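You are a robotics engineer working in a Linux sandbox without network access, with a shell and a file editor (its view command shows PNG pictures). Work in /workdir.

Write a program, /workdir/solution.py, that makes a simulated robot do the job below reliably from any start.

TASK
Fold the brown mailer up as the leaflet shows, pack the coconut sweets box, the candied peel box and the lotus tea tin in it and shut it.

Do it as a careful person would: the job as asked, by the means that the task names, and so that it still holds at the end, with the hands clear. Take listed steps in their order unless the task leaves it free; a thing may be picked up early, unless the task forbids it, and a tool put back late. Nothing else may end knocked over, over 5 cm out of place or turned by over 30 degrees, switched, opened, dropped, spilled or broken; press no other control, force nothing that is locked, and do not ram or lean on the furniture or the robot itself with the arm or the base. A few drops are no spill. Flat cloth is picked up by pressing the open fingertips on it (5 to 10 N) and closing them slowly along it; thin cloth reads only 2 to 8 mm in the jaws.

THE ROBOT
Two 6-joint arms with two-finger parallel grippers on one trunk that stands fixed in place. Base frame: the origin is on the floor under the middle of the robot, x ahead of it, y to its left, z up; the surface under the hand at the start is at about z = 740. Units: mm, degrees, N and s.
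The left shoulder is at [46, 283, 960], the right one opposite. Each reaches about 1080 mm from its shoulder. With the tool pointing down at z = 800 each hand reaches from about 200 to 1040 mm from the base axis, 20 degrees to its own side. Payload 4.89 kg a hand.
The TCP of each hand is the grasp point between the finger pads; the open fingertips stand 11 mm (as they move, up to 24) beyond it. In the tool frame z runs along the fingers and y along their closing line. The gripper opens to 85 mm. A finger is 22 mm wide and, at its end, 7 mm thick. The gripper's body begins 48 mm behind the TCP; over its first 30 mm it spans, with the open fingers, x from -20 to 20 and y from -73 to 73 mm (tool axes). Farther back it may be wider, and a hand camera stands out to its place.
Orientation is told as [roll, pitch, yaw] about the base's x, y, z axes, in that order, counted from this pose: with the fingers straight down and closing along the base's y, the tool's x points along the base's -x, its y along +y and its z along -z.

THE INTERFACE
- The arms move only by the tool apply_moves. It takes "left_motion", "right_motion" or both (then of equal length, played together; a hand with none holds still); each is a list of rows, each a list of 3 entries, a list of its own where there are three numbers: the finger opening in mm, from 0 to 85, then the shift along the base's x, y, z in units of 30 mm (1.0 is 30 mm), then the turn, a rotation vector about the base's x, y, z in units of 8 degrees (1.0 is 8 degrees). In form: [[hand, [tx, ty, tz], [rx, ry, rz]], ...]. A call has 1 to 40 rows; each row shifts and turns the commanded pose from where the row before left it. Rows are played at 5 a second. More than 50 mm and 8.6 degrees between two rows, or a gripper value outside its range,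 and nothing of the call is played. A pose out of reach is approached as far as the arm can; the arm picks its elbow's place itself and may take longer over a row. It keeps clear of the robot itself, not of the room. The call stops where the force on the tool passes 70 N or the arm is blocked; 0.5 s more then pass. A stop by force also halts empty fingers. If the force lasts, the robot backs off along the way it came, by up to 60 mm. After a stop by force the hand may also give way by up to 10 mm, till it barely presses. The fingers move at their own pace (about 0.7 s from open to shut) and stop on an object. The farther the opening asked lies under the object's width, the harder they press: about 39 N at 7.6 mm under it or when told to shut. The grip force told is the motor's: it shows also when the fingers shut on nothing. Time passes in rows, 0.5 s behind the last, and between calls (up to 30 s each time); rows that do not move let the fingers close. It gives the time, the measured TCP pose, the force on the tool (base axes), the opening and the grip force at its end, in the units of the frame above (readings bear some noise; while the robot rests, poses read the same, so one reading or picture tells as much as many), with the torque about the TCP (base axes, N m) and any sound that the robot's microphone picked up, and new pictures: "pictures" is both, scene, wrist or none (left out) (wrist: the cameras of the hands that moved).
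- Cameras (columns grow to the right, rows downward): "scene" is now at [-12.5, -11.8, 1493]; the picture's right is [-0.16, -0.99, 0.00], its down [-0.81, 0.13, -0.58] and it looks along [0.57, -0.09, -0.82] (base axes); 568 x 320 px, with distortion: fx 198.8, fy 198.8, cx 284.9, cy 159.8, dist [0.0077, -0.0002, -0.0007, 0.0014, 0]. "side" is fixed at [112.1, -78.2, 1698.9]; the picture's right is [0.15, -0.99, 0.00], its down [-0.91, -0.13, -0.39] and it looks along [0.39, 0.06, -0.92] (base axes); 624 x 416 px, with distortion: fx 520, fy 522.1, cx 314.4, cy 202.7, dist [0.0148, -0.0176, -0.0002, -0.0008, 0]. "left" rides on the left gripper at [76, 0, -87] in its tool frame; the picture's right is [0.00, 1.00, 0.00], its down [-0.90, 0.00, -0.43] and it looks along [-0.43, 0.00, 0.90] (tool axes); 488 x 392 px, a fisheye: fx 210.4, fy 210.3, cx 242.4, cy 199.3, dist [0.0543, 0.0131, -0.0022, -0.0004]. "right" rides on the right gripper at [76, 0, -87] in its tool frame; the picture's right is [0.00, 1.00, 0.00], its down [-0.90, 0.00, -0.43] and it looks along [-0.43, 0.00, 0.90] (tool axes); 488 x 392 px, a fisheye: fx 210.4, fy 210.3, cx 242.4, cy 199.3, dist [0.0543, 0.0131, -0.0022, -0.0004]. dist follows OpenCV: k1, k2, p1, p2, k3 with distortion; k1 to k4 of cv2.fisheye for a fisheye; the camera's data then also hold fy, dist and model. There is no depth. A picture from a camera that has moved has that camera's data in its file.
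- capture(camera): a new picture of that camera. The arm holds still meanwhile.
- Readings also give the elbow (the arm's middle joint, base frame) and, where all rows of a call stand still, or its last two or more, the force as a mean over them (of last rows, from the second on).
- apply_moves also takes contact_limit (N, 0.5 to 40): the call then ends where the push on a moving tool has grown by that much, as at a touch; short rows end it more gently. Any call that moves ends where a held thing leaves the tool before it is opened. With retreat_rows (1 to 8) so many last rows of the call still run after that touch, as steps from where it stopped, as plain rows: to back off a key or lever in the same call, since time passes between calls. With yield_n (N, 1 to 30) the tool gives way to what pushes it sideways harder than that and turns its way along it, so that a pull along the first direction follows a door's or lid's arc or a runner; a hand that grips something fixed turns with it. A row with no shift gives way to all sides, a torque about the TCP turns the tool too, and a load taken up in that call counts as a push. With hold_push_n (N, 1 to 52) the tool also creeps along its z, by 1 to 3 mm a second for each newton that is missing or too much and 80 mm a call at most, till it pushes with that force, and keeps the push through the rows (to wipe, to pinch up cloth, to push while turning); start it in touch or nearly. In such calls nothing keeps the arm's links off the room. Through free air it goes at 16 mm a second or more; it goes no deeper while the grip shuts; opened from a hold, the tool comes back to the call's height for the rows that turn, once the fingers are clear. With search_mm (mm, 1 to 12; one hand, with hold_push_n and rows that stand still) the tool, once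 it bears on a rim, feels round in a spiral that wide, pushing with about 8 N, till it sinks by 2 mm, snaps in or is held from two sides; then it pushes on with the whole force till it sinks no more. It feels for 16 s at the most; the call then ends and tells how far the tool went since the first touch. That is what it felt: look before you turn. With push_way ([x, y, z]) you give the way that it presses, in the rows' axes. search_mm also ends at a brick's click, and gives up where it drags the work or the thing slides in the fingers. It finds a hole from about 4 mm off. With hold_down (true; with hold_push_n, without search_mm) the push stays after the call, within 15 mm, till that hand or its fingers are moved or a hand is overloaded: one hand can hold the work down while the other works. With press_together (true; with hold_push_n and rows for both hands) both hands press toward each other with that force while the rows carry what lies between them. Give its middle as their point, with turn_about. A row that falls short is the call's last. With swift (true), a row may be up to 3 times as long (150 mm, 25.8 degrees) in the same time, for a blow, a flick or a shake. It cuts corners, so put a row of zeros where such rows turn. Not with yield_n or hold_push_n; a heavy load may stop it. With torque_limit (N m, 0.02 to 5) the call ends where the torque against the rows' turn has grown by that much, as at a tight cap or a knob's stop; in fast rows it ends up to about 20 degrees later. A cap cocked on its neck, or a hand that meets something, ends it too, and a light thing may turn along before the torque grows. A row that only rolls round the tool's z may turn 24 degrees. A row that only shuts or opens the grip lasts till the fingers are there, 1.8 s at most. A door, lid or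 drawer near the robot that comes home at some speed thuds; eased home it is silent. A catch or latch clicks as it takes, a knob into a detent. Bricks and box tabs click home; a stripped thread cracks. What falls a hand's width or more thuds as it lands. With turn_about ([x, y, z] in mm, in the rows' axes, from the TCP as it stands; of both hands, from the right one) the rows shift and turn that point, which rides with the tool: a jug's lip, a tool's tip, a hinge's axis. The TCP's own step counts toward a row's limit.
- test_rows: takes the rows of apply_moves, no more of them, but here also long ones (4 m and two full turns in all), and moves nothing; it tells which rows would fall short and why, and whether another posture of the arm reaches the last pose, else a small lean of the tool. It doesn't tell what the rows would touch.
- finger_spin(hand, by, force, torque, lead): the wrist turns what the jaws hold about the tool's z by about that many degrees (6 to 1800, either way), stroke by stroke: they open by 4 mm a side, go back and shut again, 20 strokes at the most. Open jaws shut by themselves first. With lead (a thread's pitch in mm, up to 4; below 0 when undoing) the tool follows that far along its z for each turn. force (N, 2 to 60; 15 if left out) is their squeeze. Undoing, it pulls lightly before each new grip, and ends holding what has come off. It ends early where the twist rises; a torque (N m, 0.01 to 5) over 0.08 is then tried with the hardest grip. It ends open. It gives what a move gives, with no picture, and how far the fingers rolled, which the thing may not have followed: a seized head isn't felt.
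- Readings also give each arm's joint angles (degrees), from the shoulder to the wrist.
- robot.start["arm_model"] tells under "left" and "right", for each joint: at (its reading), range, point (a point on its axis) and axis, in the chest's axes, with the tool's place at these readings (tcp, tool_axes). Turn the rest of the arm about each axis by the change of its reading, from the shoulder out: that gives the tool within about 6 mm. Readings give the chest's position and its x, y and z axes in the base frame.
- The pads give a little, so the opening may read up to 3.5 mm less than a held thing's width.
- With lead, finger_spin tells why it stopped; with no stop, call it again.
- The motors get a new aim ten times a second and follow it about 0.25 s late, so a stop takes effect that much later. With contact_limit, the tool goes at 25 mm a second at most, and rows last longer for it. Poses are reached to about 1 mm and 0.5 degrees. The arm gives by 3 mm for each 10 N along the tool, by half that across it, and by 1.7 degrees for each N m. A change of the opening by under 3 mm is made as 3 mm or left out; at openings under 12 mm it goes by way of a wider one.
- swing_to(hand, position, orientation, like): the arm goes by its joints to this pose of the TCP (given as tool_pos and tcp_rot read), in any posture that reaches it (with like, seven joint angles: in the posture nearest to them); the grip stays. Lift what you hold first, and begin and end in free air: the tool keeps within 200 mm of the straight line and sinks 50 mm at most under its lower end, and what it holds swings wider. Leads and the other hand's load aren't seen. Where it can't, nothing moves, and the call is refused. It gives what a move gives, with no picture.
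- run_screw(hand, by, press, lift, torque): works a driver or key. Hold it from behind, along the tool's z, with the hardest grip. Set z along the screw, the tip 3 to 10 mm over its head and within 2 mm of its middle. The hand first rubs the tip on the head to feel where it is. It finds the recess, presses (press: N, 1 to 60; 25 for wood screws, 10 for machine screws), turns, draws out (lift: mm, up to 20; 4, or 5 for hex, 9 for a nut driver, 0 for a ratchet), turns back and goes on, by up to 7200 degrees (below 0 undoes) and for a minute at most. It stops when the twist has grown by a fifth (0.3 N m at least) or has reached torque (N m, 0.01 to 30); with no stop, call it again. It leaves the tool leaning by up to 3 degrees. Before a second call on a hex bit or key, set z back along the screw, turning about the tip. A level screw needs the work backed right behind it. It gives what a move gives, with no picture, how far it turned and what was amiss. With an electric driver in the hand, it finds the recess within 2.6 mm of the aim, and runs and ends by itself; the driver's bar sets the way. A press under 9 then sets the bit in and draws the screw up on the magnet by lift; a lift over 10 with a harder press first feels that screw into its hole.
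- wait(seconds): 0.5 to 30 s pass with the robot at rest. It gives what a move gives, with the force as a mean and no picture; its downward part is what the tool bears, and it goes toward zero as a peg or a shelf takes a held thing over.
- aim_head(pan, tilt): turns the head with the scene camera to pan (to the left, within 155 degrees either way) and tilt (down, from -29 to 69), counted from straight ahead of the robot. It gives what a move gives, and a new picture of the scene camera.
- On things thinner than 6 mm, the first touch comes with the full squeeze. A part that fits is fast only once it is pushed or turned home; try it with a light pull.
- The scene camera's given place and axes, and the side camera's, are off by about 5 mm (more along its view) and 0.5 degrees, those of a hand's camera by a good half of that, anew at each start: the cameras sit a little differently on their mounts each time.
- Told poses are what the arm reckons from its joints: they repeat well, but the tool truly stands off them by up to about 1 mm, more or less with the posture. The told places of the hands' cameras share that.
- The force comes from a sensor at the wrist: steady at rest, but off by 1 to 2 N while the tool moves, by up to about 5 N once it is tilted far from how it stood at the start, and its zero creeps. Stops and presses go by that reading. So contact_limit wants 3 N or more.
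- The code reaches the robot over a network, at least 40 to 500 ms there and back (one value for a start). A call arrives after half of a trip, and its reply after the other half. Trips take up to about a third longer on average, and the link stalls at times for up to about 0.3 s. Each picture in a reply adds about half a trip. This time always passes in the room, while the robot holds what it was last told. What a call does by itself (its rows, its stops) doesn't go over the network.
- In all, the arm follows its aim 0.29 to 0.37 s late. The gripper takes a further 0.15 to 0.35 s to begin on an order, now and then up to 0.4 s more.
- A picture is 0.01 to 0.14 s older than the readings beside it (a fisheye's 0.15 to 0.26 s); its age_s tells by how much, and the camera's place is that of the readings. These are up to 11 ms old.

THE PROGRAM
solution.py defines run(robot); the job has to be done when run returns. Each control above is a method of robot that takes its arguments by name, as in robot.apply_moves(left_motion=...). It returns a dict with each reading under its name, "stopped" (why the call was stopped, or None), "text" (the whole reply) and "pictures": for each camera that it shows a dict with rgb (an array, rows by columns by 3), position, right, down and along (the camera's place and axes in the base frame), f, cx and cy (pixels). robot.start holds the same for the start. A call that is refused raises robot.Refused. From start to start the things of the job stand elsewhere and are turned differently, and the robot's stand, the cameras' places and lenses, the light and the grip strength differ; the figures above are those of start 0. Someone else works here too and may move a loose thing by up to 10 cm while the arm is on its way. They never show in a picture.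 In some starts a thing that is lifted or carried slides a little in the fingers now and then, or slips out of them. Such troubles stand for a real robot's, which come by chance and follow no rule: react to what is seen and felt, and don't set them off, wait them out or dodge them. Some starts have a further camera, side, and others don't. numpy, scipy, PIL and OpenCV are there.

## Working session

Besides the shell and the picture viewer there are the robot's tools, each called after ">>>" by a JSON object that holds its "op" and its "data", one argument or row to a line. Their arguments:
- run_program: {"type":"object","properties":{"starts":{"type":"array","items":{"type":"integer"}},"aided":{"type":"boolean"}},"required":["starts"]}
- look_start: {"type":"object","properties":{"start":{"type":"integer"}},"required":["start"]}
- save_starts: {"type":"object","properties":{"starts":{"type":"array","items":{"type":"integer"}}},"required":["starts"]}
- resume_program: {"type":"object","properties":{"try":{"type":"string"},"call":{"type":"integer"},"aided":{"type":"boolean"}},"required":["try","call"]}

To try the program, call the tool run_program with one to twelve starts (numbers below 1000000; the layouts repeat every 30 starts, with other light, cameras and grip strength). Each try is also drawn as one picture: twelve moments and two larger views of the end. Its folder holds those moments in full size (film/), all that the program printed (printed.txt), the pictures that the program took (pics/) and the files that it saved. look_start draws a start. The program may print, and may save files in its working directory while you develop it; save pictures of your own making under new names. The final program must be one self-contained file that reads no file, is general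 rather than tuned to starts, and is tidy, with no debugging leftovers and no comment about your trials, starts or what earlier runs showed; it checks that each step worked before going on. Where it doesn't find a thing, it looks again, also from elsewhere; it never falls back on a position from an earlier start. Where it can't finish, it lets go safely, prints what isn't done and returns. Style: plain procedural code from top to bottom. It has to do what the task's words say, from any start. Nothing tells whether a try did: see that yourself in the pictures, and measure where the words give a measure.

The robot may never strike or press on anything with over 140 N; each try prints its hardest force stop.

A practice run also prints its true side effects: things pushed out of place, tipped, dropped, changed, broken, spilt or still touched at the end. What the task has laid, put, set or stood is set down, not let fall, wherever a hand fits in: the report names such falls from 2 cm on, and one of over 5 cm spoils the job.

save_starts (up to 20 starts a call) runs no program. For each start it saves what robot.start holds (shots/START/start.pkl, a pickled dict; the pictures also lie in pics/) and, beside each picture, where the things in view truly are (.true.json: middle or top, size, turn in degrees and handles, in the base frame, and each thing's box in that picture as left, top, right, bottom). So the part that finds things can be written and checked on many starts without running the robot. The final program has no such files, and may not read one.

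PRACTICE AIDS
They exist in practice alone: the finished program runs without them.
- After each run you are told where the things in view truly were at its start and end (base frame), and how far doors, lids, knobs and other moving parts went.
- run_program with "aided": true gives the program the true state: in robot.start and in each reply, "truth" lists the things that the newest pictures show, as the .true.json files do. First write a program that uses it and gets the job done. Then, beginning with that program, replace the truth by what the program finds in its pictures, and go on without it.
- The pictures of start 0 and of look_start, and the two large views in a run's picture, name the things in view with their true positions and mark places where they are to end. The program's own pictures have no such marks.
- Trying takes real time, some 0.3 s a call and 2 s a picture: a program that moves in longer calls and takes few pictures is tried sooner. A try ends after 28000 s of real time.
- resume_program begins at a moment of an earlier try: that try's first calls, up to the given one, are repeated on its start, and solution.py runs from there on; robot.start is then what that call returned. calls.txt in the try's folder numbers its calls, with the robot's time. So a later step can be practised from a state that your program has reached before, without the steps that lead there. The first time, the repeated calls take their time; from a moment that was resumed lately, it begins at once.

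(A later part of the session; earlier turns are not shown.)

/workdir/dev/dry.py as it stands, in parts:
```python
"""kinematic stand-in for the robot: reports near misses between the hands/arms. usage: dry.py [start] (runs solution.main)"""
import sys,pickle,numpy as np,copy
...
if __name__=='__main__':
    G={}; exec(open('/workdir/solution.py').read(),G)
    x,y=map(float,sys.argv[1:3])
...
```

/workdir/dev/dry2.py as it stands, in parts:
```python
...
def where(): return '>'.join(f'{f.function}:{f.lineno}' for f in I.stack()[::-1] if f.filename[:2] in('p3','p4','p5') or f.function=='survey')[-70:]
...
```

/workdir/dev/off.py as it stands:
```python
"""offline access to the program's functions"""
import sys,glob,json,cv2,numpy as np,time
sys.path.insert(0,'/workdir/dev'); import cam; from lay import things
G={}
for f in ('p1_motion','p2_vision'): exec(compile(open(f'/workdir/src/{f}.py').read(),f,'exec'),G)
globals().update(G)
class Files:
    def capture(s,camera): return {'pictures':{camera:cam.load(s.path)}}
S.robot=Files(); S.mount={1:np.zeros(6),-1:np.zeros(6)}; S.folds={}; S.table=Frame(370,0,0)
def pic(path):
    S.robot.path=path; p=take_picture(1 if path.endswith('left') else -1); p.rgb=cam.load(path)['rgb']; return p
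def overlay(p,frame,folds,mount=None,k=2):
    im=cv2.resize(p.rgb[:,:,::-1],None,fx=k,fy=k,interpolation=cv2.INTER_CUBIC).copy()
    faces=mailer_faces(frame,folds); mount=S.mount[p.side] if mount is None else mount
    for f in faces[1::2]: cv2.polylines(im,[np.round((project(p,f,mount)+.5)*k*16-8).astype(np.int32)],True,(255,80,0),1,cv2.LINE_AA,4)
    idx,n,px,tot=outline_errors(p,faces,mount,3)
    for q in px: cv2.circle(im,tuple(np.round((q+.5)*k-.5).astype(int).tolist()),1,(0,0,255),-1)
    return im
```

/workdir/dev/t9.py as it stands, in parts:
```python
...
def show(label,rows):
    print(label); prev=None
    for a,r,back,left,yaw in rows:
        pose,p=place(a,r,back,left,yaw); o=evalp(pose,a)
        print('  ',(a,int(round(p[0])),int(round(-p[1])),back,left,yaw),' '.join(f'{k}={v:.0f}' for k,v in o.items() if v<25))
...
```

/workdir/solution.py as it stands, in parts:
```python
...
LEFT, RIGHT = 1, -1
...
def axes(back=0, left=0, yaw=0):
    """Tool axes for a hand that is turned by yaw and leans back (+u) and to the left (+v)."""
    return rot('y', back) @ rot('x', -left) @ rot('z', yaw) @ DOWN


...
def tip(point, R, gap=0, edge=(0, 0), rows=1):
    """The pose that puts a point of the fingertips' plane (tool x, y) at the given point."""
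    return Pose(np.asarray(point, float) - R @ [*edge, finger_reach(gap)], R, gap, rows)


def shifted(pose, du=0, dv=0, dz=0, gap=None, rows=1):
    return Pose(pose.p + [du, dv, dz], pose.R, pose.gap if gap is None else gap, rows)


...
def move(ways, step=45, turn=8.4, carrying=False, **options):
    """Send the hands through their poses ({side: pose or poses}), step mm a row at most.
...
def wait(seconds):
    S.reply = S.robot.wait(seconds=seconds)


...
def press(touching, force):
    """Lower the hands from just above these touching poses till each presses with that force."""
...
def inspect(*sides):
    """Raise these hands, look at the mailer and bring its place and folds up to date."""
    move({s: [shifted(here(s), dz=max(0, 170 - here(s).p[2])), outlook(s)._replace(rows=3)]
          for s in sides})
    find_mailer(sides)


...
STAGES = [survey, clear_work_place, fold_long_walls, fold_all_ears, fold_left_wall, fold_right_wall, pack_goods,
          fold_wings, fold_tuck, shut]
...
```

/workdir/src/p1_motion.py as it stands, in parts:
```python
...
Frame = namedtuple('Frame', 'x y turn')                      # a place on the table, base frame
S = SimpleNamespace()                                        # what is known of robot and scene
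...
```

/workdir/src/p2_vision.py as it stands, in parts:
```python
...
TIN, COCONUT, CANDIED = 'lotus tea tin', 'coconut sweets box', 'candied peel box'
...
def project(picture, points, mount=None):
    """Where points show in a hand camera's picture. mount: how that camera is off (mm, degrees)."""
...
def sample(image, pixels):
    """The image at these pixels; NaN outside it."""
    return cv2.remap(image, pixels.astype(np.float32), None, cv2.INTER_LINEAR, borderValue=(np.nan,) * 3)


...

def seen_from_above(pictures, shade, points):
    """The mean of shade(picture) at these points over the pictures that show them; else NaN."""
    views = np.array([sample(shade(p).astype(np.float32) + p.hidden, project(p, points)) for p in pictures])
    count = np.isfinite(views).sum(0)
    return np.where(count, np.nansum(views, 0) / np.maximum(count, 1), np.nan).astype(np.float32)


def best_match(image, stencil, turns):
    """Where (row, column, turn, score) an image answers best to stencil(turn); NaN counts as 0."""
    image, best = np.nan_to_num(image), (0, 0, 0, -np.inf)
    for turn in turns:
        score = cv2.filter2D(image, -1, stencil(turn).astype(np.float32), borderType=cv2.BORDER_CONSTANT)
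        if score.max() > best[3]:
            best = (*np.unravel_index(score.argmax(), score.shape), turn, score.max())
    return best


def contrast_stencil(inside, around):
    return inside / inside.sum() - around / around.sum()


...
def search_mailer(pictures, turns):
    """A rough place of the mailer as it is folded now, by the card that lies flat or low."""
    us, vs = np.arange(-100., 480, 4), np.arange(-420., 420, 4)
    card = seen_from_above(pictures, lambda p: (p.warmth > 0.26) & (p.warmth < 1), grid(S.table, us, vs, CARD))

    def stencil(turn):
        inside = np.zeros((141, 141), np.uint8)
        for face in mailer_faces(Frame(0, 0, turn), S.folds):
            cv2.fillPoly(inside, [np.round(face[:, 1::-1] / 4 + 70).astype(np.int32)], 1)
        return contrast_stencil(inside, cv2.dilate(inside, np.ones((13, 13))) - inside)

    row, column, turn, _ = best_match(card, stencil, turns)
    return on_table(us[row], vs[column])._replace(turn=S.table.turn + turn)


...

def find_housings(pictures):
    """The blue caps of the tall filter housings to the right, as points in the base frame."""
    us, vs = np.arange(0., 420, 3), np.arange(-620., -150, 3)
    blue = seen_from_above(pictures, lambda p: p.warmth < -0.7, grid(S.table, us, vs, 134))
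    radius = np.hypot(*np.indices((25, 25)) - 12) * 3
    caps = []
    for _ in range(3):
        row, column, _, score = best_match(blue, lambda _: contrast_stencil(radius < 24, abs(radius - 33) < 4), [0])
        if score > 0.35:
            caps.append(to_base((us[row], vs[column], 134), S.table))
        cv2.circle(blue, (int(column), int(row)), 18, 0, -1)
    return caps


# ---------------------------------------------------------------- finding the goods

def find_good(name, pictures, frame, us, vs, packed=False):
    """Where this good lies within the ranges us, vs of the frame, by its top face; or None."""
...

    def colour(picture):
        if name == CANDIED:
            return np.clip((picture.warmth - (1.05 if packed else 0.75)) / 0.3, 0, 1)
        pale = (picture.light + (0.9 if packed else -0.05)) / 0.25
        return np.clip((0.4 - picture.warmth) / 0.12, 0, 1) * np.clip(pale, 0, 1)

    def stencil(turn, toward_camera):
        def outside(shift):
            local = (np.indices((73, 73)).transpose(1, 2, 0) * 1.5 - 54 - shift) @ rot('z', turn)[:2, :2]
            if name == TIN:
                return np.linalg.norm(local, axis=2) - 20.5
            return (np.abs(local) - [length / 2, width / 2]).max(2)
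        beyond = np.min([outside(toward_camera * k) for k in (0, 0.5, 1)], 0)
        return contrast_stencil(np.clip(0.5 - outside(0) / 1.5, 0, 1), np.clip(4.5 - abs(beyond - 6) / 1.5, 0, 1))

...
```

```bash
cd /workdir && cat > dev/t10.py <<'EOF'
from t9 import *
show('D',[(0,32,0,36,90),(25,34,0,36,80),(50,36,-6,35,65),(70,38,-14,32,50),(90,38,-22,28,35),(110,37,-26,24,20),(130,35,-28,20,10),(142,35,-28,18,5)])
show('E',[(90,38,-25,28,45),(110,37,-30,24,35),(130,35,-32,20,30),(142,35,-32,18,25)])
show('F',[(110,37,-30,24,0),(130,35,-32,20,-10),(142,35,-32,18,-20)])
EOF
cd dev && time python3 t10.py
```

```text
D
   (0, 76, 122, 0, 36, 90) RLW=16 z=7
   (25, 54, 128, 0, 36, 80) RLW=21 z=6
   (50, 32, 123, -6, 35, 65) RLW=20 z=6 H=15
   (70, 19, 114, -14, 32, 50) RLW=20 RFE=24 z=7 H=9
   (90, 13, 100, -22, 28, 35) RLW=24 RFE=9 FW=19 z=7 H=21
   (110, 12, 87, -26, 24, 20) BW=24 RFE=12 FW=9 z=7
   (130, 17, 75, -28, 20, 10) BW=20 RFE=19 FW=17 z=7
   (142, 21, 69, -28, 18, 5) RLW=23 BW=17 RFE=24 FW=22 z=7
E
   (90, 13, 102, -25, 28, 45) RFE=3 FW=18 z=7 H=18
   (110, 12, 87, -30, 24, 35) RFE=-0 FW=0 z=6
   (130, 18, 75, -32, 20, 30) BW=20 RFE=11 FW=0 z=7
   (142, 22, 68, -32, 18, 25) RLW=24 BW=16 RFE=16 FW=5 z=7
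F
   (110, 13, 85, -30, 24, 0) BW=25 RFE=15 FW=16 z=6
   (130, 18, 74, -32, 20, -10) BW=20 RFE=15 FW=17 z=7
   (142, 22, 67, -32, 18, -20) BW=16 RFE=14 FW=17 z=7
real	0m3.192s
user	0m2.478s
sys	0m0.203s
```

```bash
cd /workdir && cat > dev/t10.py <<'EOF'
from t9 import *
show('G',[(0,32,0,36,90),(25,34,0,35,80),(50,36,-6,33,62),(70,38,-13,30,45),(90,38,-19,27,28),(110,37,-23,24,12),(130,35,-26,20,0),(142,35,-27,18,0),(150,35,-27,18,0)])
EOF
cd dev && time python3 t10.py; cd ..; grep -n "" runs/049_start1/full.txt | sed -n '86,99p' | cut -c1-170; cat runs/049_start1/log.txt | head -50 | cut -c1-190
```

```text
G
   (0, 76, 122, 0, 36, 90) RLW=16 z=7
   (25, 54, 128, 0, 35, 80) RLW=19 z=7
   (50, 33, 124, -6, 33, 62) RLW=17 z=7 H=22
   (70, 20, 115, -13, 30, 45) RLW=18 z=7 H=19
   (90, 13, 100, -19, 27, 28) RLW=20 RFE=15 FW=19 z=7
   (110, 12, 87, -23, 24, 12) RLW=23 BW=24 RFE=19 FW=17 z=7
   (130, 17, 75, -26, 20, 0) RLW=24 BW=20 RFE=23 FW=22 z=7
   (142, 21, 69, -27, 18, 0) RLW=22 BW=17 FW=24 z=7
   (150, 24, 65, -27, 18, 0) RLW=19 BW=14 z=7
86:111 t152 inspect:503<slide_blank:516 {l: [0,0,0],r: [0,0,0]} g59.9,60.5  box[2,1],-1 
87:112 t153 find_mailer:477<find_mailer:1175 {l: [0,0,0],r: [0,0,0]} g59.9,60.5  box[2,1],-1 
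88:115 t157 fold_back_wall:578<fold_long_walls:1041 {l: [0,0,0],r: [-1,-2,0]} g85.1,0.0  box[0,1],-0 
89:116 t158 fold_back_wall:580<fold_long_walls:1041 {l: [0,0,2],r: [-1,-3,0]} g85.1,0.0  box[-2,1],-0 
90:117 t160 fold_back_wall:581<fold_long_walls:1041 {l: [0,0,2],r: [-1,-2,0]} g85.7,0.0  box[-2,1],-0 
91:118 t162 fold_back_wall:582<fold_long_walls:1041 {l: [3,0,8],r: [-1,-2,-1]} g86.5,0.0 BW=7 L=6 box[-1,3],2 
92:119 t168 fold_back_wall:583<fold_long_walls:1041 {l: [1,2,8],r: [0,-2,0]} g86.5,0.0 BW=36 box[-3,4],3 
93:120 t170 fold_back_wall:584<fold_long_walls:1041 {l: [0,0,0],r: [0,-2,-1]} g60.5,0.0 BW=36 box[-4,4],3 
94:121 t172 fold_back_wall:585<fold_long_walls:1041 {l: [-1,-1,17],r: [-1,-2,0]} g61.6,0.0 BW=36 box[-4,4],3 
95:122 t180 fold_back_wall:586<fold_long_walls:1041 {l: [-2,0,14],r: [1,-1,4]} g61.9,0.0 BW=126 LLW=-12 box[-5,5],2 
96:123 t182 fold_back_wall:588<fold_long_walls:1041 {l: [-1,0,14],r: [4,0,15]} g61.6,0.0 BW=140 LBE=-7 LLW=-12 RBE=-7 box[-5,5],2 
97:124 t189 fold_back_wall:589<fold_long_walls:1041 {l: [-1,0,14],r: [1,-1,12]} g61.6,0.0 BW=145 LBE=-19 LLW=-12 RBE=-19 box[-5,5],2 
98:125 t192 fold_back_wall:590<fold_long_walls:1041 {l: [-2,0,14],r: [-1,0,0]} g61.9,0.0 BW=84 LBE=-6 LLW=-12 RBE=-6 box[-6,5],2 
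99:126 t194 fold_back_wall:592<fold_long_walls:1041 {l: [1,0,-1],r: [0,-1,0]} g59.1,0.0 BW=84 LBE=-6 LLW=-12 RBE=-6 box[-6,5],2 STOP stopped in row 3 (left hand): the hel
STAGE 0 survey call 0 t=0.0
  lotu 16 find_good:1185 sc0.92 at[166,-214],0 err(-0.3,-0.3,0) z12 tilt0
  coco 16 find_good:1185 sc0.86 at[118,248],46 err(-1.3,-1.3,-1) z11 tilt0
  cand 16 find_good:1185 sc0.79 at[115,-282],-2 err(1.7,3.7,0) z10 tilt0
  table [402.7 122.2   0. ] blank [537.9 118.2 -21.5] Frame(x=537.0, y=118.0, turn=-22.0) 3 {1: [1.3, -1.0, 0.3, 0.1, 0.0, 0.2], -1: [-0.9, 1.0, 1.0, 0.1, -0.2, 0.0]}
STAGE 1 clear_work_place call 16 t=16.8
  lotu 20 find_good:1185 sc0.92 at[166,-213],0 err(0.2,0.2,0) z12 tilt0
  lotu 28 find_good:1185 sc0.43 MISSED true[195,-305,12] tilt0
  lotu 34 find_good:1185 sc0.91 at[196,-306],0 err(0.7,-1.3,0) z12 tilt0
  lotu 38 find_good:1185 sc0.91 at[196,-304],0 err(1.2,0.7,0) z12 tilt0
    44 t57 set_down:917<move_aside:965 {l: [0,0,0],r: [1,-1,1]} g85.1,43.7  box[-1,-1],-1 STOP stopped in row 4 (right hand): the force on the tool changed by as much as 
  lotu 49 find_good:1185 sc0.66 at[192,-220],0 err(-48.3,24.7,0) z12 tilt0
  lotu 53 find_good:1185 sc0.95 at[240,-246],0 err(0.2,-0.3,0) z12 tilt0
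  lotu 57 find_good:1185 sc0.91 at[241,-245],0 err(0.7,0.2,0) z12 tilt0
    63 t81 set_down:917<move_aside:965 {l: [-1,1,0],r: [0,-1,1]} g85.1,43.7  box[-1,-1],-1 STOP stopped in row 4 (right hand): the force on the tool changed by as much as 
  lotu 68 find_good:1185 sc0.91 at[242,-246],0 err(1.2,0.2,0) z12 tilt0
  coco 72 find_good:1185 sc0.94 at[120,249],48 err(0.8,-0.5,1) z11 tilt0
    78 t104 set_down:917<move_aside:965 {l: [0,1,1],r: [0,-1,0]} g36.1,60.5  box[-1,-1],-1 STOP stopped in row 4 (left hand): the force on the tool changed by as much as w
  coco 83 find_good:1185 sc0.93 at[242,259],0 err(0.2,-0.8,0) z11 tilt0
  look 87 inspect:505 sh0.98 moved(-0.0,-0.3,0.0) err(0.8,-0.0,0.5) 
  look 96 inspect:505 sh0.96 moved(17.0,5.2,-7.2) err(-0.3,-0.6,-0.2) 
  look 105 inspect:505 sh0.97 moved(5.6,0.9,-2.1) err(0.3,0.1,-0.1) 
  look 114 inspect:505 sh0.97 moved(2.0,0.1,-0.9) err(-0.3,-0.7,0.1) 
STAGE 2 fold_long_walls call 114 t=153.2
    126 t194 fold_back_wall:592<fold_long_walls:1041 {l: [1,0,-1],r: [0,-1,0]} g59.1,0.0 BW=84 LBE=-6 LLW=-12 RBE=-6 box[-6,5],2 STOP stopped in row 3 (left hand): the held thing left the to
  look 131 inspect:505 sh0.94 moved(-5.8,3.9,1.7) err(-0.1,-0.7,-0.2) BW=82 L=5/1 TF=-1/0 LLW=-11/-12 RLW=1/0
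    138 t227 fold_front_wall:617<fold_long_walls:1043 {l: [0,0,0],r: [0,0,0]} g0.0,47.9 BW=83 FW=81 RBE=-6 box[4,2],-3 STOP stopped in row 4 (right hand): the held thing left the tool; the c
  look 144 inspect:505 sh0.96 moved(4.3,1.5,-2.7) err(0.2,-0.1,0.2) BW=81 FW=81 L=5/1 TF=-1/0 LLW=-10/-12 RLW=1/0
STAGE 3 fold_all_ears call 144 t=235.3
  look 151 inspect:505 sh0.89 moved(0.2,0.3,-0.1) err(-0.1,-0.5,-0.1) BW=79/81 FW=84/89 L=4/1 TF=0 LLW=-9/-12 RLW=2/0
  look 162 inspect:505 sh0.67 moved(0.8,7.7,0.2) err(0.8,-0.8,0.2) BW=80/79 FW=83/90 L=-1/-1 TF=-0 LLW=-9/-12 RLW=-1/30
  look 171 inspect:505 sh0.93 moved(1.4,0.7,-0.1) err(0.1,-0.1,-0.1) BW=78/78 FW=83/90 L=0/-1 TF=-3 LLW=-10/-12 RLW=26/30
  look 182 inspect:505 sh0.93 moved(-0.1,-0.6,0.1) err(-0.0,-0.7,0.0) BW=79/79 FW=84/90 L=1/1 TF=-0 LLW=-10/-12 RLW=28/30
STAGE 4 fold_left_wall call 182 t=335.9
    202 t385 lock_side_wall:710<fold_left_wall:1065 {l: [0,1,2],r: [0,-2,-1]} g33.6,2.8 BW=81 FW=90 LBE=92 LFE=89 LIW=62 LLW=-12 LOW=89 LWT=84 RBE=63 RFE=77 box[0,0],-0 STOP stopped in row 3
    205 t390 lock_side_wall:712<fold_left_wall:1065 {l: [0,1,-1],r: [0,-2,0]} g16.8,2.8 BW=82 FW=90 LBE=89 LFE=89 LIW=105 LLW=-12 LOW=90 LWT=74 RBE=63 RFE=77 box[0,0],-0 STOP stopped in row 
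  look 212 inspect:505 sh0.81 moved(0.6,0.6,-0.1) err(0.6,-0.1,-0.0) L=-10/1 TF=-1 LLW=-17 RLW=19/30
STAGE 5 fold_right_wall call 212 t=400.8
  look 219 inspect:505 sh0.79 moved(-0.1,-0.2,0.1) err(0.6,-0.0,0.1) L=-11/1 TF=2/0 LLW=-18/-12 RLW=29/30
  look 224 inspect:505 sh0.73 moved(1.0,-0.2,0.2) err(0.6,-0.2,0.3) L=-10/1 TF=-2 LLW=-18/-12 RLW=1/30
  look 247 inspect:505 sh0.40 moved(1.8,3.7,-2.1) err(2.4,3.4,-1.8) L=2/-0 TF=8 LLW=-24/-12 RLW=-10/23
  look 254 inspect:505 sh0.67 moved(-2.5,-3.0,1.7) err(0.2,1.3,-0.3) L=-13/-0 TF=-1/0 LLW=-17/-12 RLW=14/23
STAGE 6 pack_goods call 254 t=474.6
  lotu 258 find_good:1185 sc0.61 MISSED true[240,-246,12] tilt0
  lotu 264 find_good:1185 sc0.93 at[241,-246],0 err(0.7,-0.3,0) z12 tilt0
  lotu 268 find_good:1185 sc0.59 MISSED true[240,-246,12] tilt0
  lotu 274 find_good:1185 sc0.93 at[241,-246],0 err(0.7,-0.3,0) z12 tilt0
  lotu 278 find_good:1185 sc0.56 MISSED true[240,-246,12] tilt0
  lotu 284 find_good:1185 sc0.93 at[241,-246],0 err(0.7,-0.3,0) z12 tilt0
  lotu 288 find_good:1185 sc0.58 MISSED true[240,-246,12] tilt0
real	0m1.865s
user	0m1.914s
sys	0m0.084s
```

```bash
cd /workdir && cat > dev/mk.py <<'EOF'
"""mk.py [final] [from RUN STAGE] [to STAGE] [exp FILE]"""
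import sys,glob
a=sys.argv[1:]; s=''.join(open(f).read() for f in sorted(glob.glob('/workdir/src/p*.py')))
if 'final' not in a:
    res='None'
    if 'from' in a:
        i=a.index('from'); d=glob.glob(f'/workdir/runs/{a[i+1]}*')[0]; res=open(f'{d}/state{a[i+2]}.txt').read(); print('resume',d.split('/')[-1],'call',eval(res)[1])
    s+=open('/workdir/dev/debug.py').read()+f"_RESUME = {res}\n_LAST = {a[a.index('to')+1] if 'to' in a else 99}\n"
    if 'exp' in a: s+=open(a[a.index('exp')+1]).read()
compile(s,'solution','exec'); open('/workdir/solution.py','w').write(s)
EOF
cat > dev/e1.py <<'EOF'
def _exp():
    side = LEFT
    top = tip((18, 89.5 * side, 57), axes(-12), 0, (-11, 0))
    move({side: shifted(top, -10, 10, 50)})
    for f in (4, 8, 12, 16):
        press({side: top}, f); wait(0.5)
    move({side: shifted(top, -10, 10, 50)})
    inspect(LEFT)
STAGES[5] = _exp
EOF
python3 dev/mk.py from 049 5 to 5 exp dev/e1.py
```

```text
resume 049_start1 call 212
```

>>> {"op": "resume_program", "data": {
  "try": "049_start1",
  "call": 212,
  "aided": true
}}

```text
start 1: the program ran to its end; ended at 426 s after 22 calls; force stops 0; side effects: gift front is still touched; picture: runs/050_start1/film.png
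truly, at the start (base frame, mm): brown mailer middle [537.0, 118.0, 741.0], turned -112.0 degrees; coconut sweets box middle [522.0, 372.0, 751.0], turned -133.0 degrees; brown mailer inside top [541.0, 117.0, 743.0], turned -112.0 degrees; candied peel box middle [516.0, -164.0, 750.0], turned 178.0 degrees; lotus tea tin middle [569.0, -91.0, 752.0], turned -150.0 degrees; filter housing middle [596.0, -278.0, 807.0], turned -90.0 degrees; filter housing middle [491.0, -278.0, 807.0], turned -90.0 degrees; filter housing middle [701.0, -278.0, 807.0], turned -90.0 degrees; brown mailer right lid wing middle [640.0, -31.0, 741.0], turned to 0.0 degrees (shut 90.0, open 0.0); brown mailer right back ear middle [566.0, -12.0, 741.0], turned to 0.0 degrees (shut 90.0, open 0.0); brown mailer right inner wall middle [472.0, -48.0, 741.0], turned to 0.0 degrees (shut 90.0, open 0.0); yellow end piece middle [581.0, -358.0, 747.0], turned -90.0 degrees; brown mailer right wall top middle [483.0, -21.0, 741.0], turned to -0.0 degrees (shut 90.0, open 0.0); yellow end piece middle [671.0, -358.0, 747.0], turned -90.0 degrees; brown mailer right outer wall middle [493.0, 7.0, 741.0], turned to -0.0 degrees (shut 90.0, open 0.0); yellow end piece middle [491.0, -358.0, 747.0], turned -90.0 degrees
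truly, at the end (base frame, mm): brown mailer middle [529.0, 103.0, 742.0], turned -90.0 degrees; coconut sweets box middle [644.0, 382.0, 751.0], turned 180.0 degrees; brown mailer inside top [533.0, 103.0, 743.0], turned -90.0 degrees; candied peel box middle [516.0, -164.0, 750.0], turned 178.0 degrees; lotus tea tin middle [643.0, -124.0, 752.0], turned -86.0 degrees; brown mailer right front ear middle [501.0, 8.0, 767.0], turned to 76.7 degrees (shut 90.0, open 0.0); brown mailer front wall middle [480.0, 103.0, 768.0], turned to 89.9 degrees (shut 90.0, open 0.0); brown mailer right outer wall middle [529.0, -17.0, 742.0], turned to 0.8 degrees (shut 90.0, open 0.0); brown mailer right back ear middle [560.0, 3.0, 767.0], turned to 63.4 degrees (shut 90.0, open 0.0); brown mailer right wall top middle [529.0, -47.0, 743.0], turned to 0.6 degrees (shut 90.0, open 0.0); brown mailer right lid wing middle [570.0, 4.0, 843.0], turned to 30.1 degrees (shut 90.0, open 0.0); brown mailer back wall middle [579.0, 103.0, 768.0], turned to 88.5 degrees (shut 90.0, open 0.0); brown mailer lid middle [580.0, 103.0, 842.0], turned to 0.8 degrees (shut 90.0, open 0.0); brown mailer right inner wall middle [529.0, -76.0, 743.0], turned to 0.2 degrees (shut 90.0, open 0.0); brown mailer left front ear middle [501.0, 193.0, 767.0], turned to 89.4 degrees (shut 90.0, open 0.0); brown mailer left lid wing middle [584.0, 203.0, 842.0], turned to -12.2 degrees (shut 90.0, open 0.0)
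truly, parts that move: brown mailer right lid wing turns from 90 (shut) to 0 (open) degrees: 0 at the start, 0 to 61.6 on the way, 30.1 at the end; brown mailer right back ear turns from 90 (shut) to 0 (open) degrees: 0 at the start, -19 to 119.6 on the way, 63.4 at the end; brown mailer right inner wall turns from 90 (shut) to 0 (open) degrees: 0 at the start, 0 to 0.2 on the way, 0.2 at the end; brown mailer right wall top turns from 90 (shut) to 0 (open) degrees: -0 at the start, -0 to 0.7 on the way, 0.6 at the end; brown mailer right outer wall turns from 90 (shut) to 0 (open) degrees: -0 at the start, -0.1 to 9.2 on the way, 0.8 at the end; brown mailer left back ear turns from 90 (shut) to 0 (open) degrees: 0 at the start, -19 to 139.6 on the way, 89.4 at the end; brown mailer back wall turns from 90 (shut) to 0 (open) degrees: -0 at the start, -0 to 144.7 on the way, 88.5 at the end; brown mailer left lid wing turns from 90 (shut) to 0 (open) degrees: 0 at the start, -12.3 to 0 on the way, -12.2 at the end
```

```bash
cd /workdir && cut -c1-200 runs/050_start1/full.txt | sed -E 's/ RBE=[0-9]+ RFE=[0-9]+//; s/ LLW=-12//; s/ RLW=30//; s/<_exp:[0-9]+//'
```

```text
213 t403  {l: [0,0,0],r: [-1,0,0]} g0.0,2.8 FW=90 LBE=89 LFE=89 LIW=104 LOW=90 LWT=75 box[-1,0],0 
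214 t404 press:154 {l: [0,0,0],r: [-1,-1,0]} g0.0,2.8 FW=90 LBE=89 LFE=89 LIW=104 LOW=90 LWT=75 box[-1,-1],0 
215 t405 press:156 {l: [-3,1,13],r: [0,-1,-1]} g0.0,2.8 FW=90 LBE=89 LFE=89 LIW=98 LOW=90 LWT=81 box[-1,-1],0 heard: click
216 t406 press:161 {l: [-1,1,5],r: [-1,-1,-1]} g0.0,2.8 FW=90 LBE=89 LFE=89 LIW=94 LOW=90 LWT=85 box[-1,-1],0 
217 t407  {l: [-1,1,6],r: [-1,-1,-1]} g0.0,2.8 FW=90 LBE=89 LFE=89 LIW=94 LOW=90 LWT=85 box[-1,-1],0 
218 t408 press:154 {l: [-1,0,0],r: [-1,-1,0]} g0.0,2.8 FW=90 LBE=89 LFE=89 LIW=94 LOW=90 LWT=85 box[-1,0],0 
219 t410 press:156 {l: [-3,0,15],r: [1,-1,-1]} g0.0,2.8 FW=90 LBE=89 LFE=89 LIW=90 LOW=90 LWT=89 box[-1,-1],0 
220 t411 press:161 {l: [-2,-1,10],r: [0,0,-1]} g0.0,2.8 FW=90 LBE=89 LFE=89 LIW=90 LOW=89 LWT=89 box[-1,-1],0 
221 t412 press:161 {l: [-2,0,8],r: [0,-1,-1]} g0.0,2.8 FW=90 LBE=89 LFE=89 LIW=90 LOW=90 LWT=89 box[-1,-1],0 
222 t413  {l: [-2,0,8],r: [0,-1,-1]} g0.0,2.8 FW=90 LBE=89 LFE=89 LIW=90 LOW=90 LWT=89 box[-1,-1],0 
223 t414 press:154 {l: [-1,1,0],r: [-1,-1,-1]} g0.0,2.8 FW=90 LBE=89 LFE=89 LIW=90 LOW=89 LWT=89 box[-1,-1],0 
224 t415 press:156 {l: [-4,0,19],r: [1,0,-1]} g0.0,2.8 FW=90 LBE=90 LFE=90 LIW=89 LOW=90 LWT=90 box[-1,-1],0 
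225 t416 press:161 {l: [-3,1,13],r: [0,0,-1]} g0.0,2.8 FW=90 LBE=90 LFE=90 LIW=89 LOW=90 LWT=90 box[-1,-1],0 
226 t417  {l: [-3,1,12],r: [0,-1,-1]} g0.0,2.8 FW=90 LBE=90 LFE=90 LIW=89 LOW=90 LWT=90 box[-1,-1],0 
227 t418 press:154 {l: [0,0,-1],r: [0,-1,-1]} g0.0,2.8 FW=90 LBE=89 LFE=89 LIW=89 LOW=89 LWT=90 box[-1,0],0 
228 t419 press:156 {l: [-5,0,23],r: [1,0,-1]} g0.0,2.8 FW=90 LBE=90 LFE=90 LIW=85 LOW=90 LWT=94 box[-1,-1],0 
229 t420 press:161 {l: [-2,0,15],r: [0,0,-1]} g0.0,2.8 FW=90 LBE=89 LFE=89 LIW=85 LOW=90 LWT=94 box[-1,-1],0 
230 t422  {l: [-3,1,14],r: [0,0,-1]} g0.0,2.8 FW=90 LBE=90 LFE=90 LIW=85 LOW=90 LWT=94 box[-1,-1],0 
231 t423  {l: [1,0,0],r: [0,-1,0]} g0.0,2.8 FW=90 LBE=89 LFE=89 LIW=85 LOW=90 LWT=94 box[-1,0],0 
232 t424 inspect:503 {l: [0,0,-1],r: [-1,-1,0]} g60.8,2.8 BW=88 FW=90 LFE=89 box[-1,0],0 
233 t425 find_mailer:477<find_mailer:1175 {l: [0,0,-1],r: [-1,-1,0]} g60.8,2.8 BW=88 FW=90 LFE=89 box[-1,0],0 
```

```bash
cd /workdir && cat > dev/t11.py <<'EOF'
import sys,pickle,glob; sys.path.insert(0,'/workdir/dev')
from off import *
import off
def plain_to(v):
    if isinstance(v, tuple) and v and isinstance(v[0], str) and v[0] in 'FP': return (Frame if v[0] == 'F' else Pose)(*v[1:])
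    if isinstance(v, dict): return {k: plain_to(x) for k, x in v.items()}
    return v
def records(run):
    d=glob.glob(f'/workdir/runs/{run}*')[0]; files=sorted((f[:-4] for f in glob.glob(d+'/pics/*.png')),key=lambda f:int(f.split('/')[-1].split('_')[0]))
    files=[f for f in files if int(f.split('/')[-1].split('_')[0])>0]
    for r in pickle.load(open(d+'/rec.pkl','rb')):
        r['files']=[files[i] for i in r['pics'] if i<len(files)]; yield r
def load(r):
    vars(S).update({k:plain_to(v) for k,v in pickle.loads(r['state']).items()}); return [pic(f) for f in r['files']]
if __name__=='__main__':
    R=[r for r in records('049') if r['kind']=='good']
    ims=[]
    for i in (2,5,11):
        r=R[i]; P=load(r); print(r['name'],r['files'])
        p=P[-1]; im=p.rgb[:,:,::-1].copy(); im[np.isnan(p.hidden)]=im[np.isnan(p.hidden)]//2+np.array([100,0,100],np.uint8); ims.append(im)
    cv2.imwrite('/workdir/v/a.png',np.hstack(ims))
EOF
ls runs/049_start1/pics | head -5; ls runs/049_start1/ ; python3 dev/t11.py
```

```text
000_left.json
000_left.png
000_right.json
000_right.png
000_scene.json
calls.txt
film
film.png
full.txt
log.txt
pics
printed.txt
rec.pkl
solution.py
state0.txt
state1.txt
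state2.txt
state3.txt
state4.txt
state5.txt
state6.txt
candied peel box ['/workdir/runs/049_start1/pics/008_left', '/workdir/runs/049_start1/pics/009_right', '/workdir/runs/049_start1/pics/013_left', '/workdir/runs/049_start1/pics/014_right', '/workdir/runs/049_start1/pics/018_left', '/workdir/runs/049_start1/pics/019_right']
lotus tea tin ['/workdir/runs/049_start1/pics/040_left', '/workdir/runs/049_start1/pics/041_right']
coconut sweets box ['/workdir/runs/049_start1/pics/088_left']
```

```bash
cd /workdir && cat > dev/t12.py <<'EOF'
from t11 import *
R=[r for r in records('049') if r['kind']=='good']
ims=[]
for i in (4,7,14):
    r=R[i]; P=load(r); print(r['name'],r['files'])
    p=P[-1]; im=p.rgb[:,:,::-1].copy(); im[np.isnan(p.hidden)]=im[np.isnan(p.hidden)]//2+np.array([100,0,100],np.uint8); ims.append(im)
cv2.imwrite('/workdir/v/a.png',np.hstack(ims))
EOF
cd dev; python3 t12.py
```

```text
lotus tea tin ['/workdir/runs/049_start1/pics/034_right']
lotus tea tin ['/workdir/runs/049_start1/pics/060_right']
lotus tea tin ['/workdir/runs/049_start1/pics/306_left', '/workdir/runs/049_start1/pics/307_right']
```

View /workdir/v/a.png

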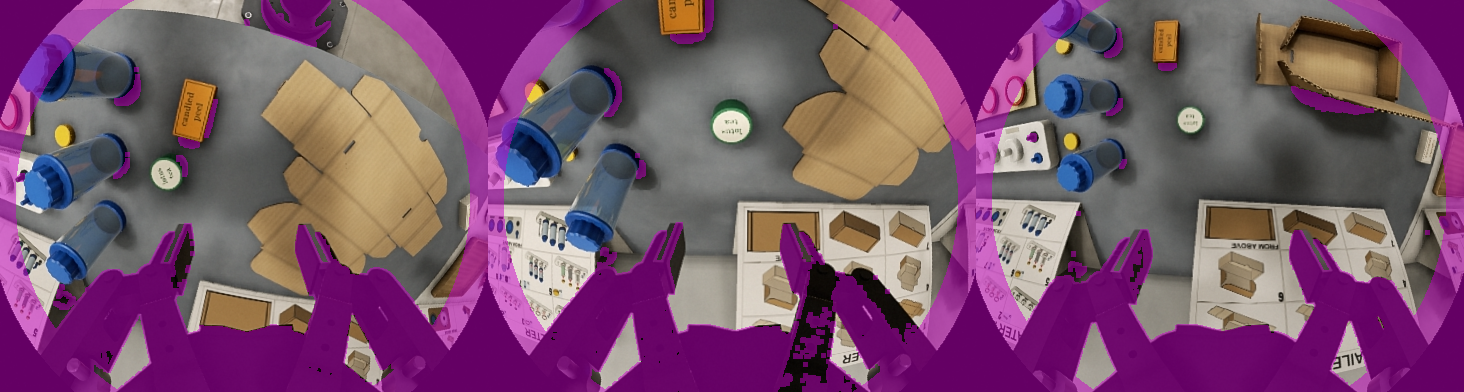

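```bash
cd /workdir && cat > dev/t12.py <<'EOF'
from t11 import *
R=[r for r in records('049') if r['kind']=='good']
ims=[]
for i,r in enumerate(R[:16]):
    P=load(r); a=r['args']; f=find_good(r['name'],P,Frame(*a[0]),*a[1:]); print(i,r['name'][:4],r['files'][-1][-9:],round(float(S.score),2),f is not None)
    if S.score<0.7:
        p=P[-1]; im=p.rgb[:,:,::-1].copy(); im[np.isnan(p.hidden)]=im[np.isnan(p.hidden)]//2+np.array([100,0,100],np.uint8); ims.append(im)
cv2.imwrite('/workdir/v/a.png',np.hstack(ims[:3]))
EOF
cd dev; python3 t12.py
```

```text
0 lotu 019_right 0.93 True
1 coco 019_right 0.78 True
2 cand 019_right 0.8 True
3 lotu 024_right 0.92 True
4 lotu 034_right 0.43 False
5 lotu 041_right 0.91 True
6 lotu 045_right 0.91 True
7 lotu 060_right 0.66 True
8 lotu 064_right 0.95 True
9 lotu 069_right 0.91 True
10 lotu 083_right 0.91 True
11 coco /088_left 0.94 True
12 coco /102_left 0.93 True
13 lotu 301_right 0.61 False
14 lotu 307_right 0.93 True
15 lotu 312_right 0.59 False
```

View /workdir/v/a.png

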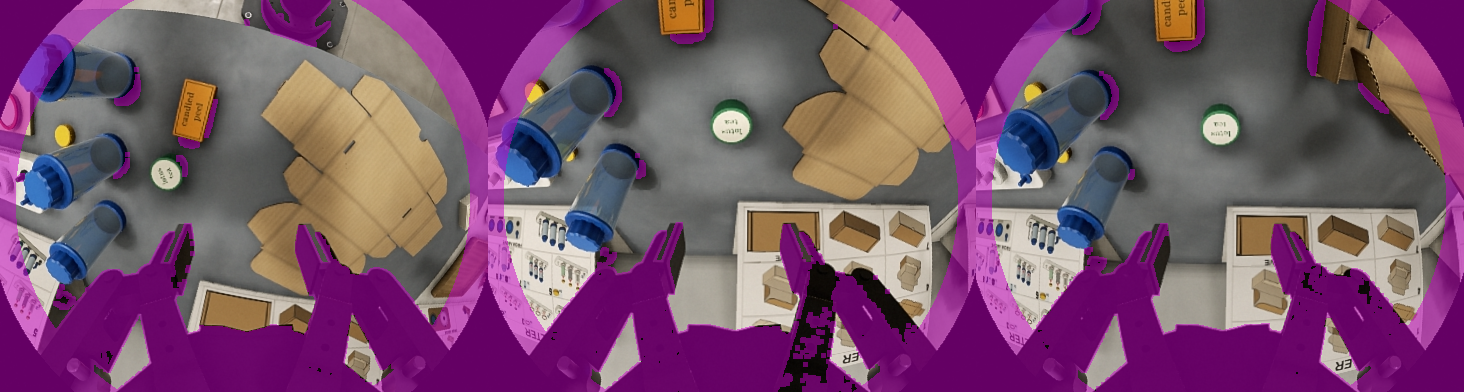

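```bash
cd /workdir && python3 - <<'EOF'
import re
p='src/p2_vision.py'; s=open(p).read()
old=s[s.index('def seen_from_above'):s.index('def best_match')]
new='''def seen_from_above(pictures, shade, points):
    """The mean of shade(warmth, light) at these points over the pictures that show them; else NaN."""
    views = []
    for picture in pictures:
        pixels = project(picture, points)
        warmth, light = (np.nan_to_num(sample(image, pixels)) for image in (picture.warmth, picture.light))
        views.append(shade(warmth, light) + sample(picture.hidden, pixels))
    count = np.isfinite(views).sum(0)
    return np.where(count, np.nansum(views, 0) / np.maximum(count, 1), np.nan).astype(np.float32)


'''
s=s.replace(old,new)
s=s.replace("lambda p: (p.warmth > 0.26) & (p.warmth < 1), grid","lambda warmth, _: (warmth > 0.26) & (warmth < 1), grid")
s=s.replace("lambda p: p.warmth < -0.7, grid","lambda warmth, _: warmth < -0.7, grid")
s=s.replace('''    radius = np.hypot(*np.indices((25, 25)) - 12) * 3
    caps = []
    for _ in range(3):
        row, column, _, score = best_match(blue, lambda _: contrast_stencil(radius < 24, abs(radius - 33) < 4), [0])
''','''    ahead, left = (np.indices((25, 25)) - 12) * 3
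    radius = np.hypot(ahead, left)
    stencil, caps = contrast_stencil(radius < 27, (abs(radius - 33) < 4) & (left < 6)), []
    for _ in range(3):
        row, column, _, score = best_match(blue, lambda _: stencil, [0])
''')
old=s[s.index('    def colour(picture):'):s.index('    def stencil(turn, toward_camera)')]
new='''    def colour(warmth, light):
        if name == CANDIED:
            return np.clip((warmth - (1.05 if packed else 0.75)) / 0.3, 0, 1)
        ground = -0.9 if packed else np.maximum(cv2.morphologyEx(light, cv2.MORPH_OPEN, np.ones((35, 35))) + 0.1, 0.05)
        return np.clip((0.4 - warmth) / 0.12, 0, 1) * np.clip((light - ground) / 0.25, 0, 1)

'''
s=s.replace(old,new)
open(p,'w').write(s)
EOF
cat dev/t7.py; cd dev; python3 t12.py; cat > t13.py <<'EOF'
from t11 import *
R=[r for r in records('049') if r['kind']=='good']
P=load(R[0]); print(np.round(find_housings(P)))
EOF
python3 t13.py
```

```text
from off import *
for n in range(30):
    T=things(n); g=lambda k:[t for t in T if t['name']==k]; m=g('brown mailer')[0]
    S.table=Frame(370,0,0); S.mount={1:np.zeros(6),-1:np.zeros(6)}; t0=time.time()
    P=[pic(f'/workdir/shots/{n}/pics/000_{h}') for h in('left','right')]
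    f0=search_mailer(P,range(-48,49,4)); f,folds,mo,share=fit_mailer(P,f0,{},True); S.mount=mo; S.frame=f
    tr=np.array([*m['centre'][:2],m['yaw']+90])
    try: e=find_table_edge(P)
    except Exception as x: e=Frame(0,0,0)
    S.table=Frame(e.x or 370,0,0); H=find_housings(P)
    out=''
    for k in GOODS:
        r=find_good(k,P,S.table,(0,400),(-440,440)); t=g(k)[0]
        out+=f" {k[:3]}{S.score:.2f}"+(f"({r.x-t['centre'][0]:.0f},{r.y-t['centre'][1]:.0f},{0 if k==TIN else wrap(r.turn-t['yaw'],180):.0f})" if r else '')
    print(n,np.round(f0-tr).tolist(),np.round(f-tr,1).tolist(),f'{share:.2f} e{e.x:.1f},{e.turn}',[int(h[1]-g('filter housing')[0]['centre'][1]) for h in H],out,f'{time.time()-t0:.1f}s')
0 lotu 019_right 0.96 True
1 coco 019_right 0.9 True
2 cand 019_right 0.8 True
3 lotu 024_right 0.93 True
4 lotu 034_right 0.43 False
5 lotu 041_right 0.93 True
6 lotu 045_right 0.91 True
7 lotu 060_right 0.92 True
8 lotu 064_right 0.96 True
9 lotu 069_right 0.96 True
10 lotu 083_right 0.96 True
11 coco /088_left 0.95 True
12 coco /102_left 0.93 True
13 lotu 301_right 0.86 True
14 lotu 307_right 0.97 True
15 lotu 312_right 0.87 True
[[ 595. -264.  874.]
 [ 694. -267.  874.]
 [ 496. -258.  874.]]
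```

```bash
cd /workdir/dev; cat > t13.py <<'EOF'
from t11 import *
import re
R=[r for r in records('049') if r['kind']=='good']
P=load(R[0]); src=open('/workdir/src/p2_vision.py').read(); src=src[src.index('def find_housings'):src.index('# ---------------------------------------------------------------- finding the goods')]
ims=[]
for z in (134,125,118,110,100):
    exec(src.replace('134',str(z)).replace('    ahead, left','    S.blue=blue.copy()\n    ahead, left'),G); print(z,np.round(G['find_housings'](P))[:,:2].tolist()); ims.append(np.nan_to_num(S.blue,nan=0.3))
cv2.imwrite('/workdir/v/a.png',cv2.resize(np.hstack(ims)*255,None,fx=2,fy=2))
EOF
python3 t13.py
```

```text
134 [[595.0, -264.0], [694.0, -267.0], [496.0, -258.0]]
125 [[598.0, -276.0], [700.0, -279.0], [496.0, -267.0]]
118 [[598.0, -285.0], [706.0, -285.0], [496.0, -276.0]]
110 [[601.0, -294.0], [496.0, -285.0], [712.0, -297.0]]
100 [[601.0, -309.0], [493.0, -297.0], [721.0, -309.0]][ WARN:0@0.335] global loadsave.cpp:1063 imwrite_ Unsupported depth image for selected encoder is fallbacked to CV_8U.
```

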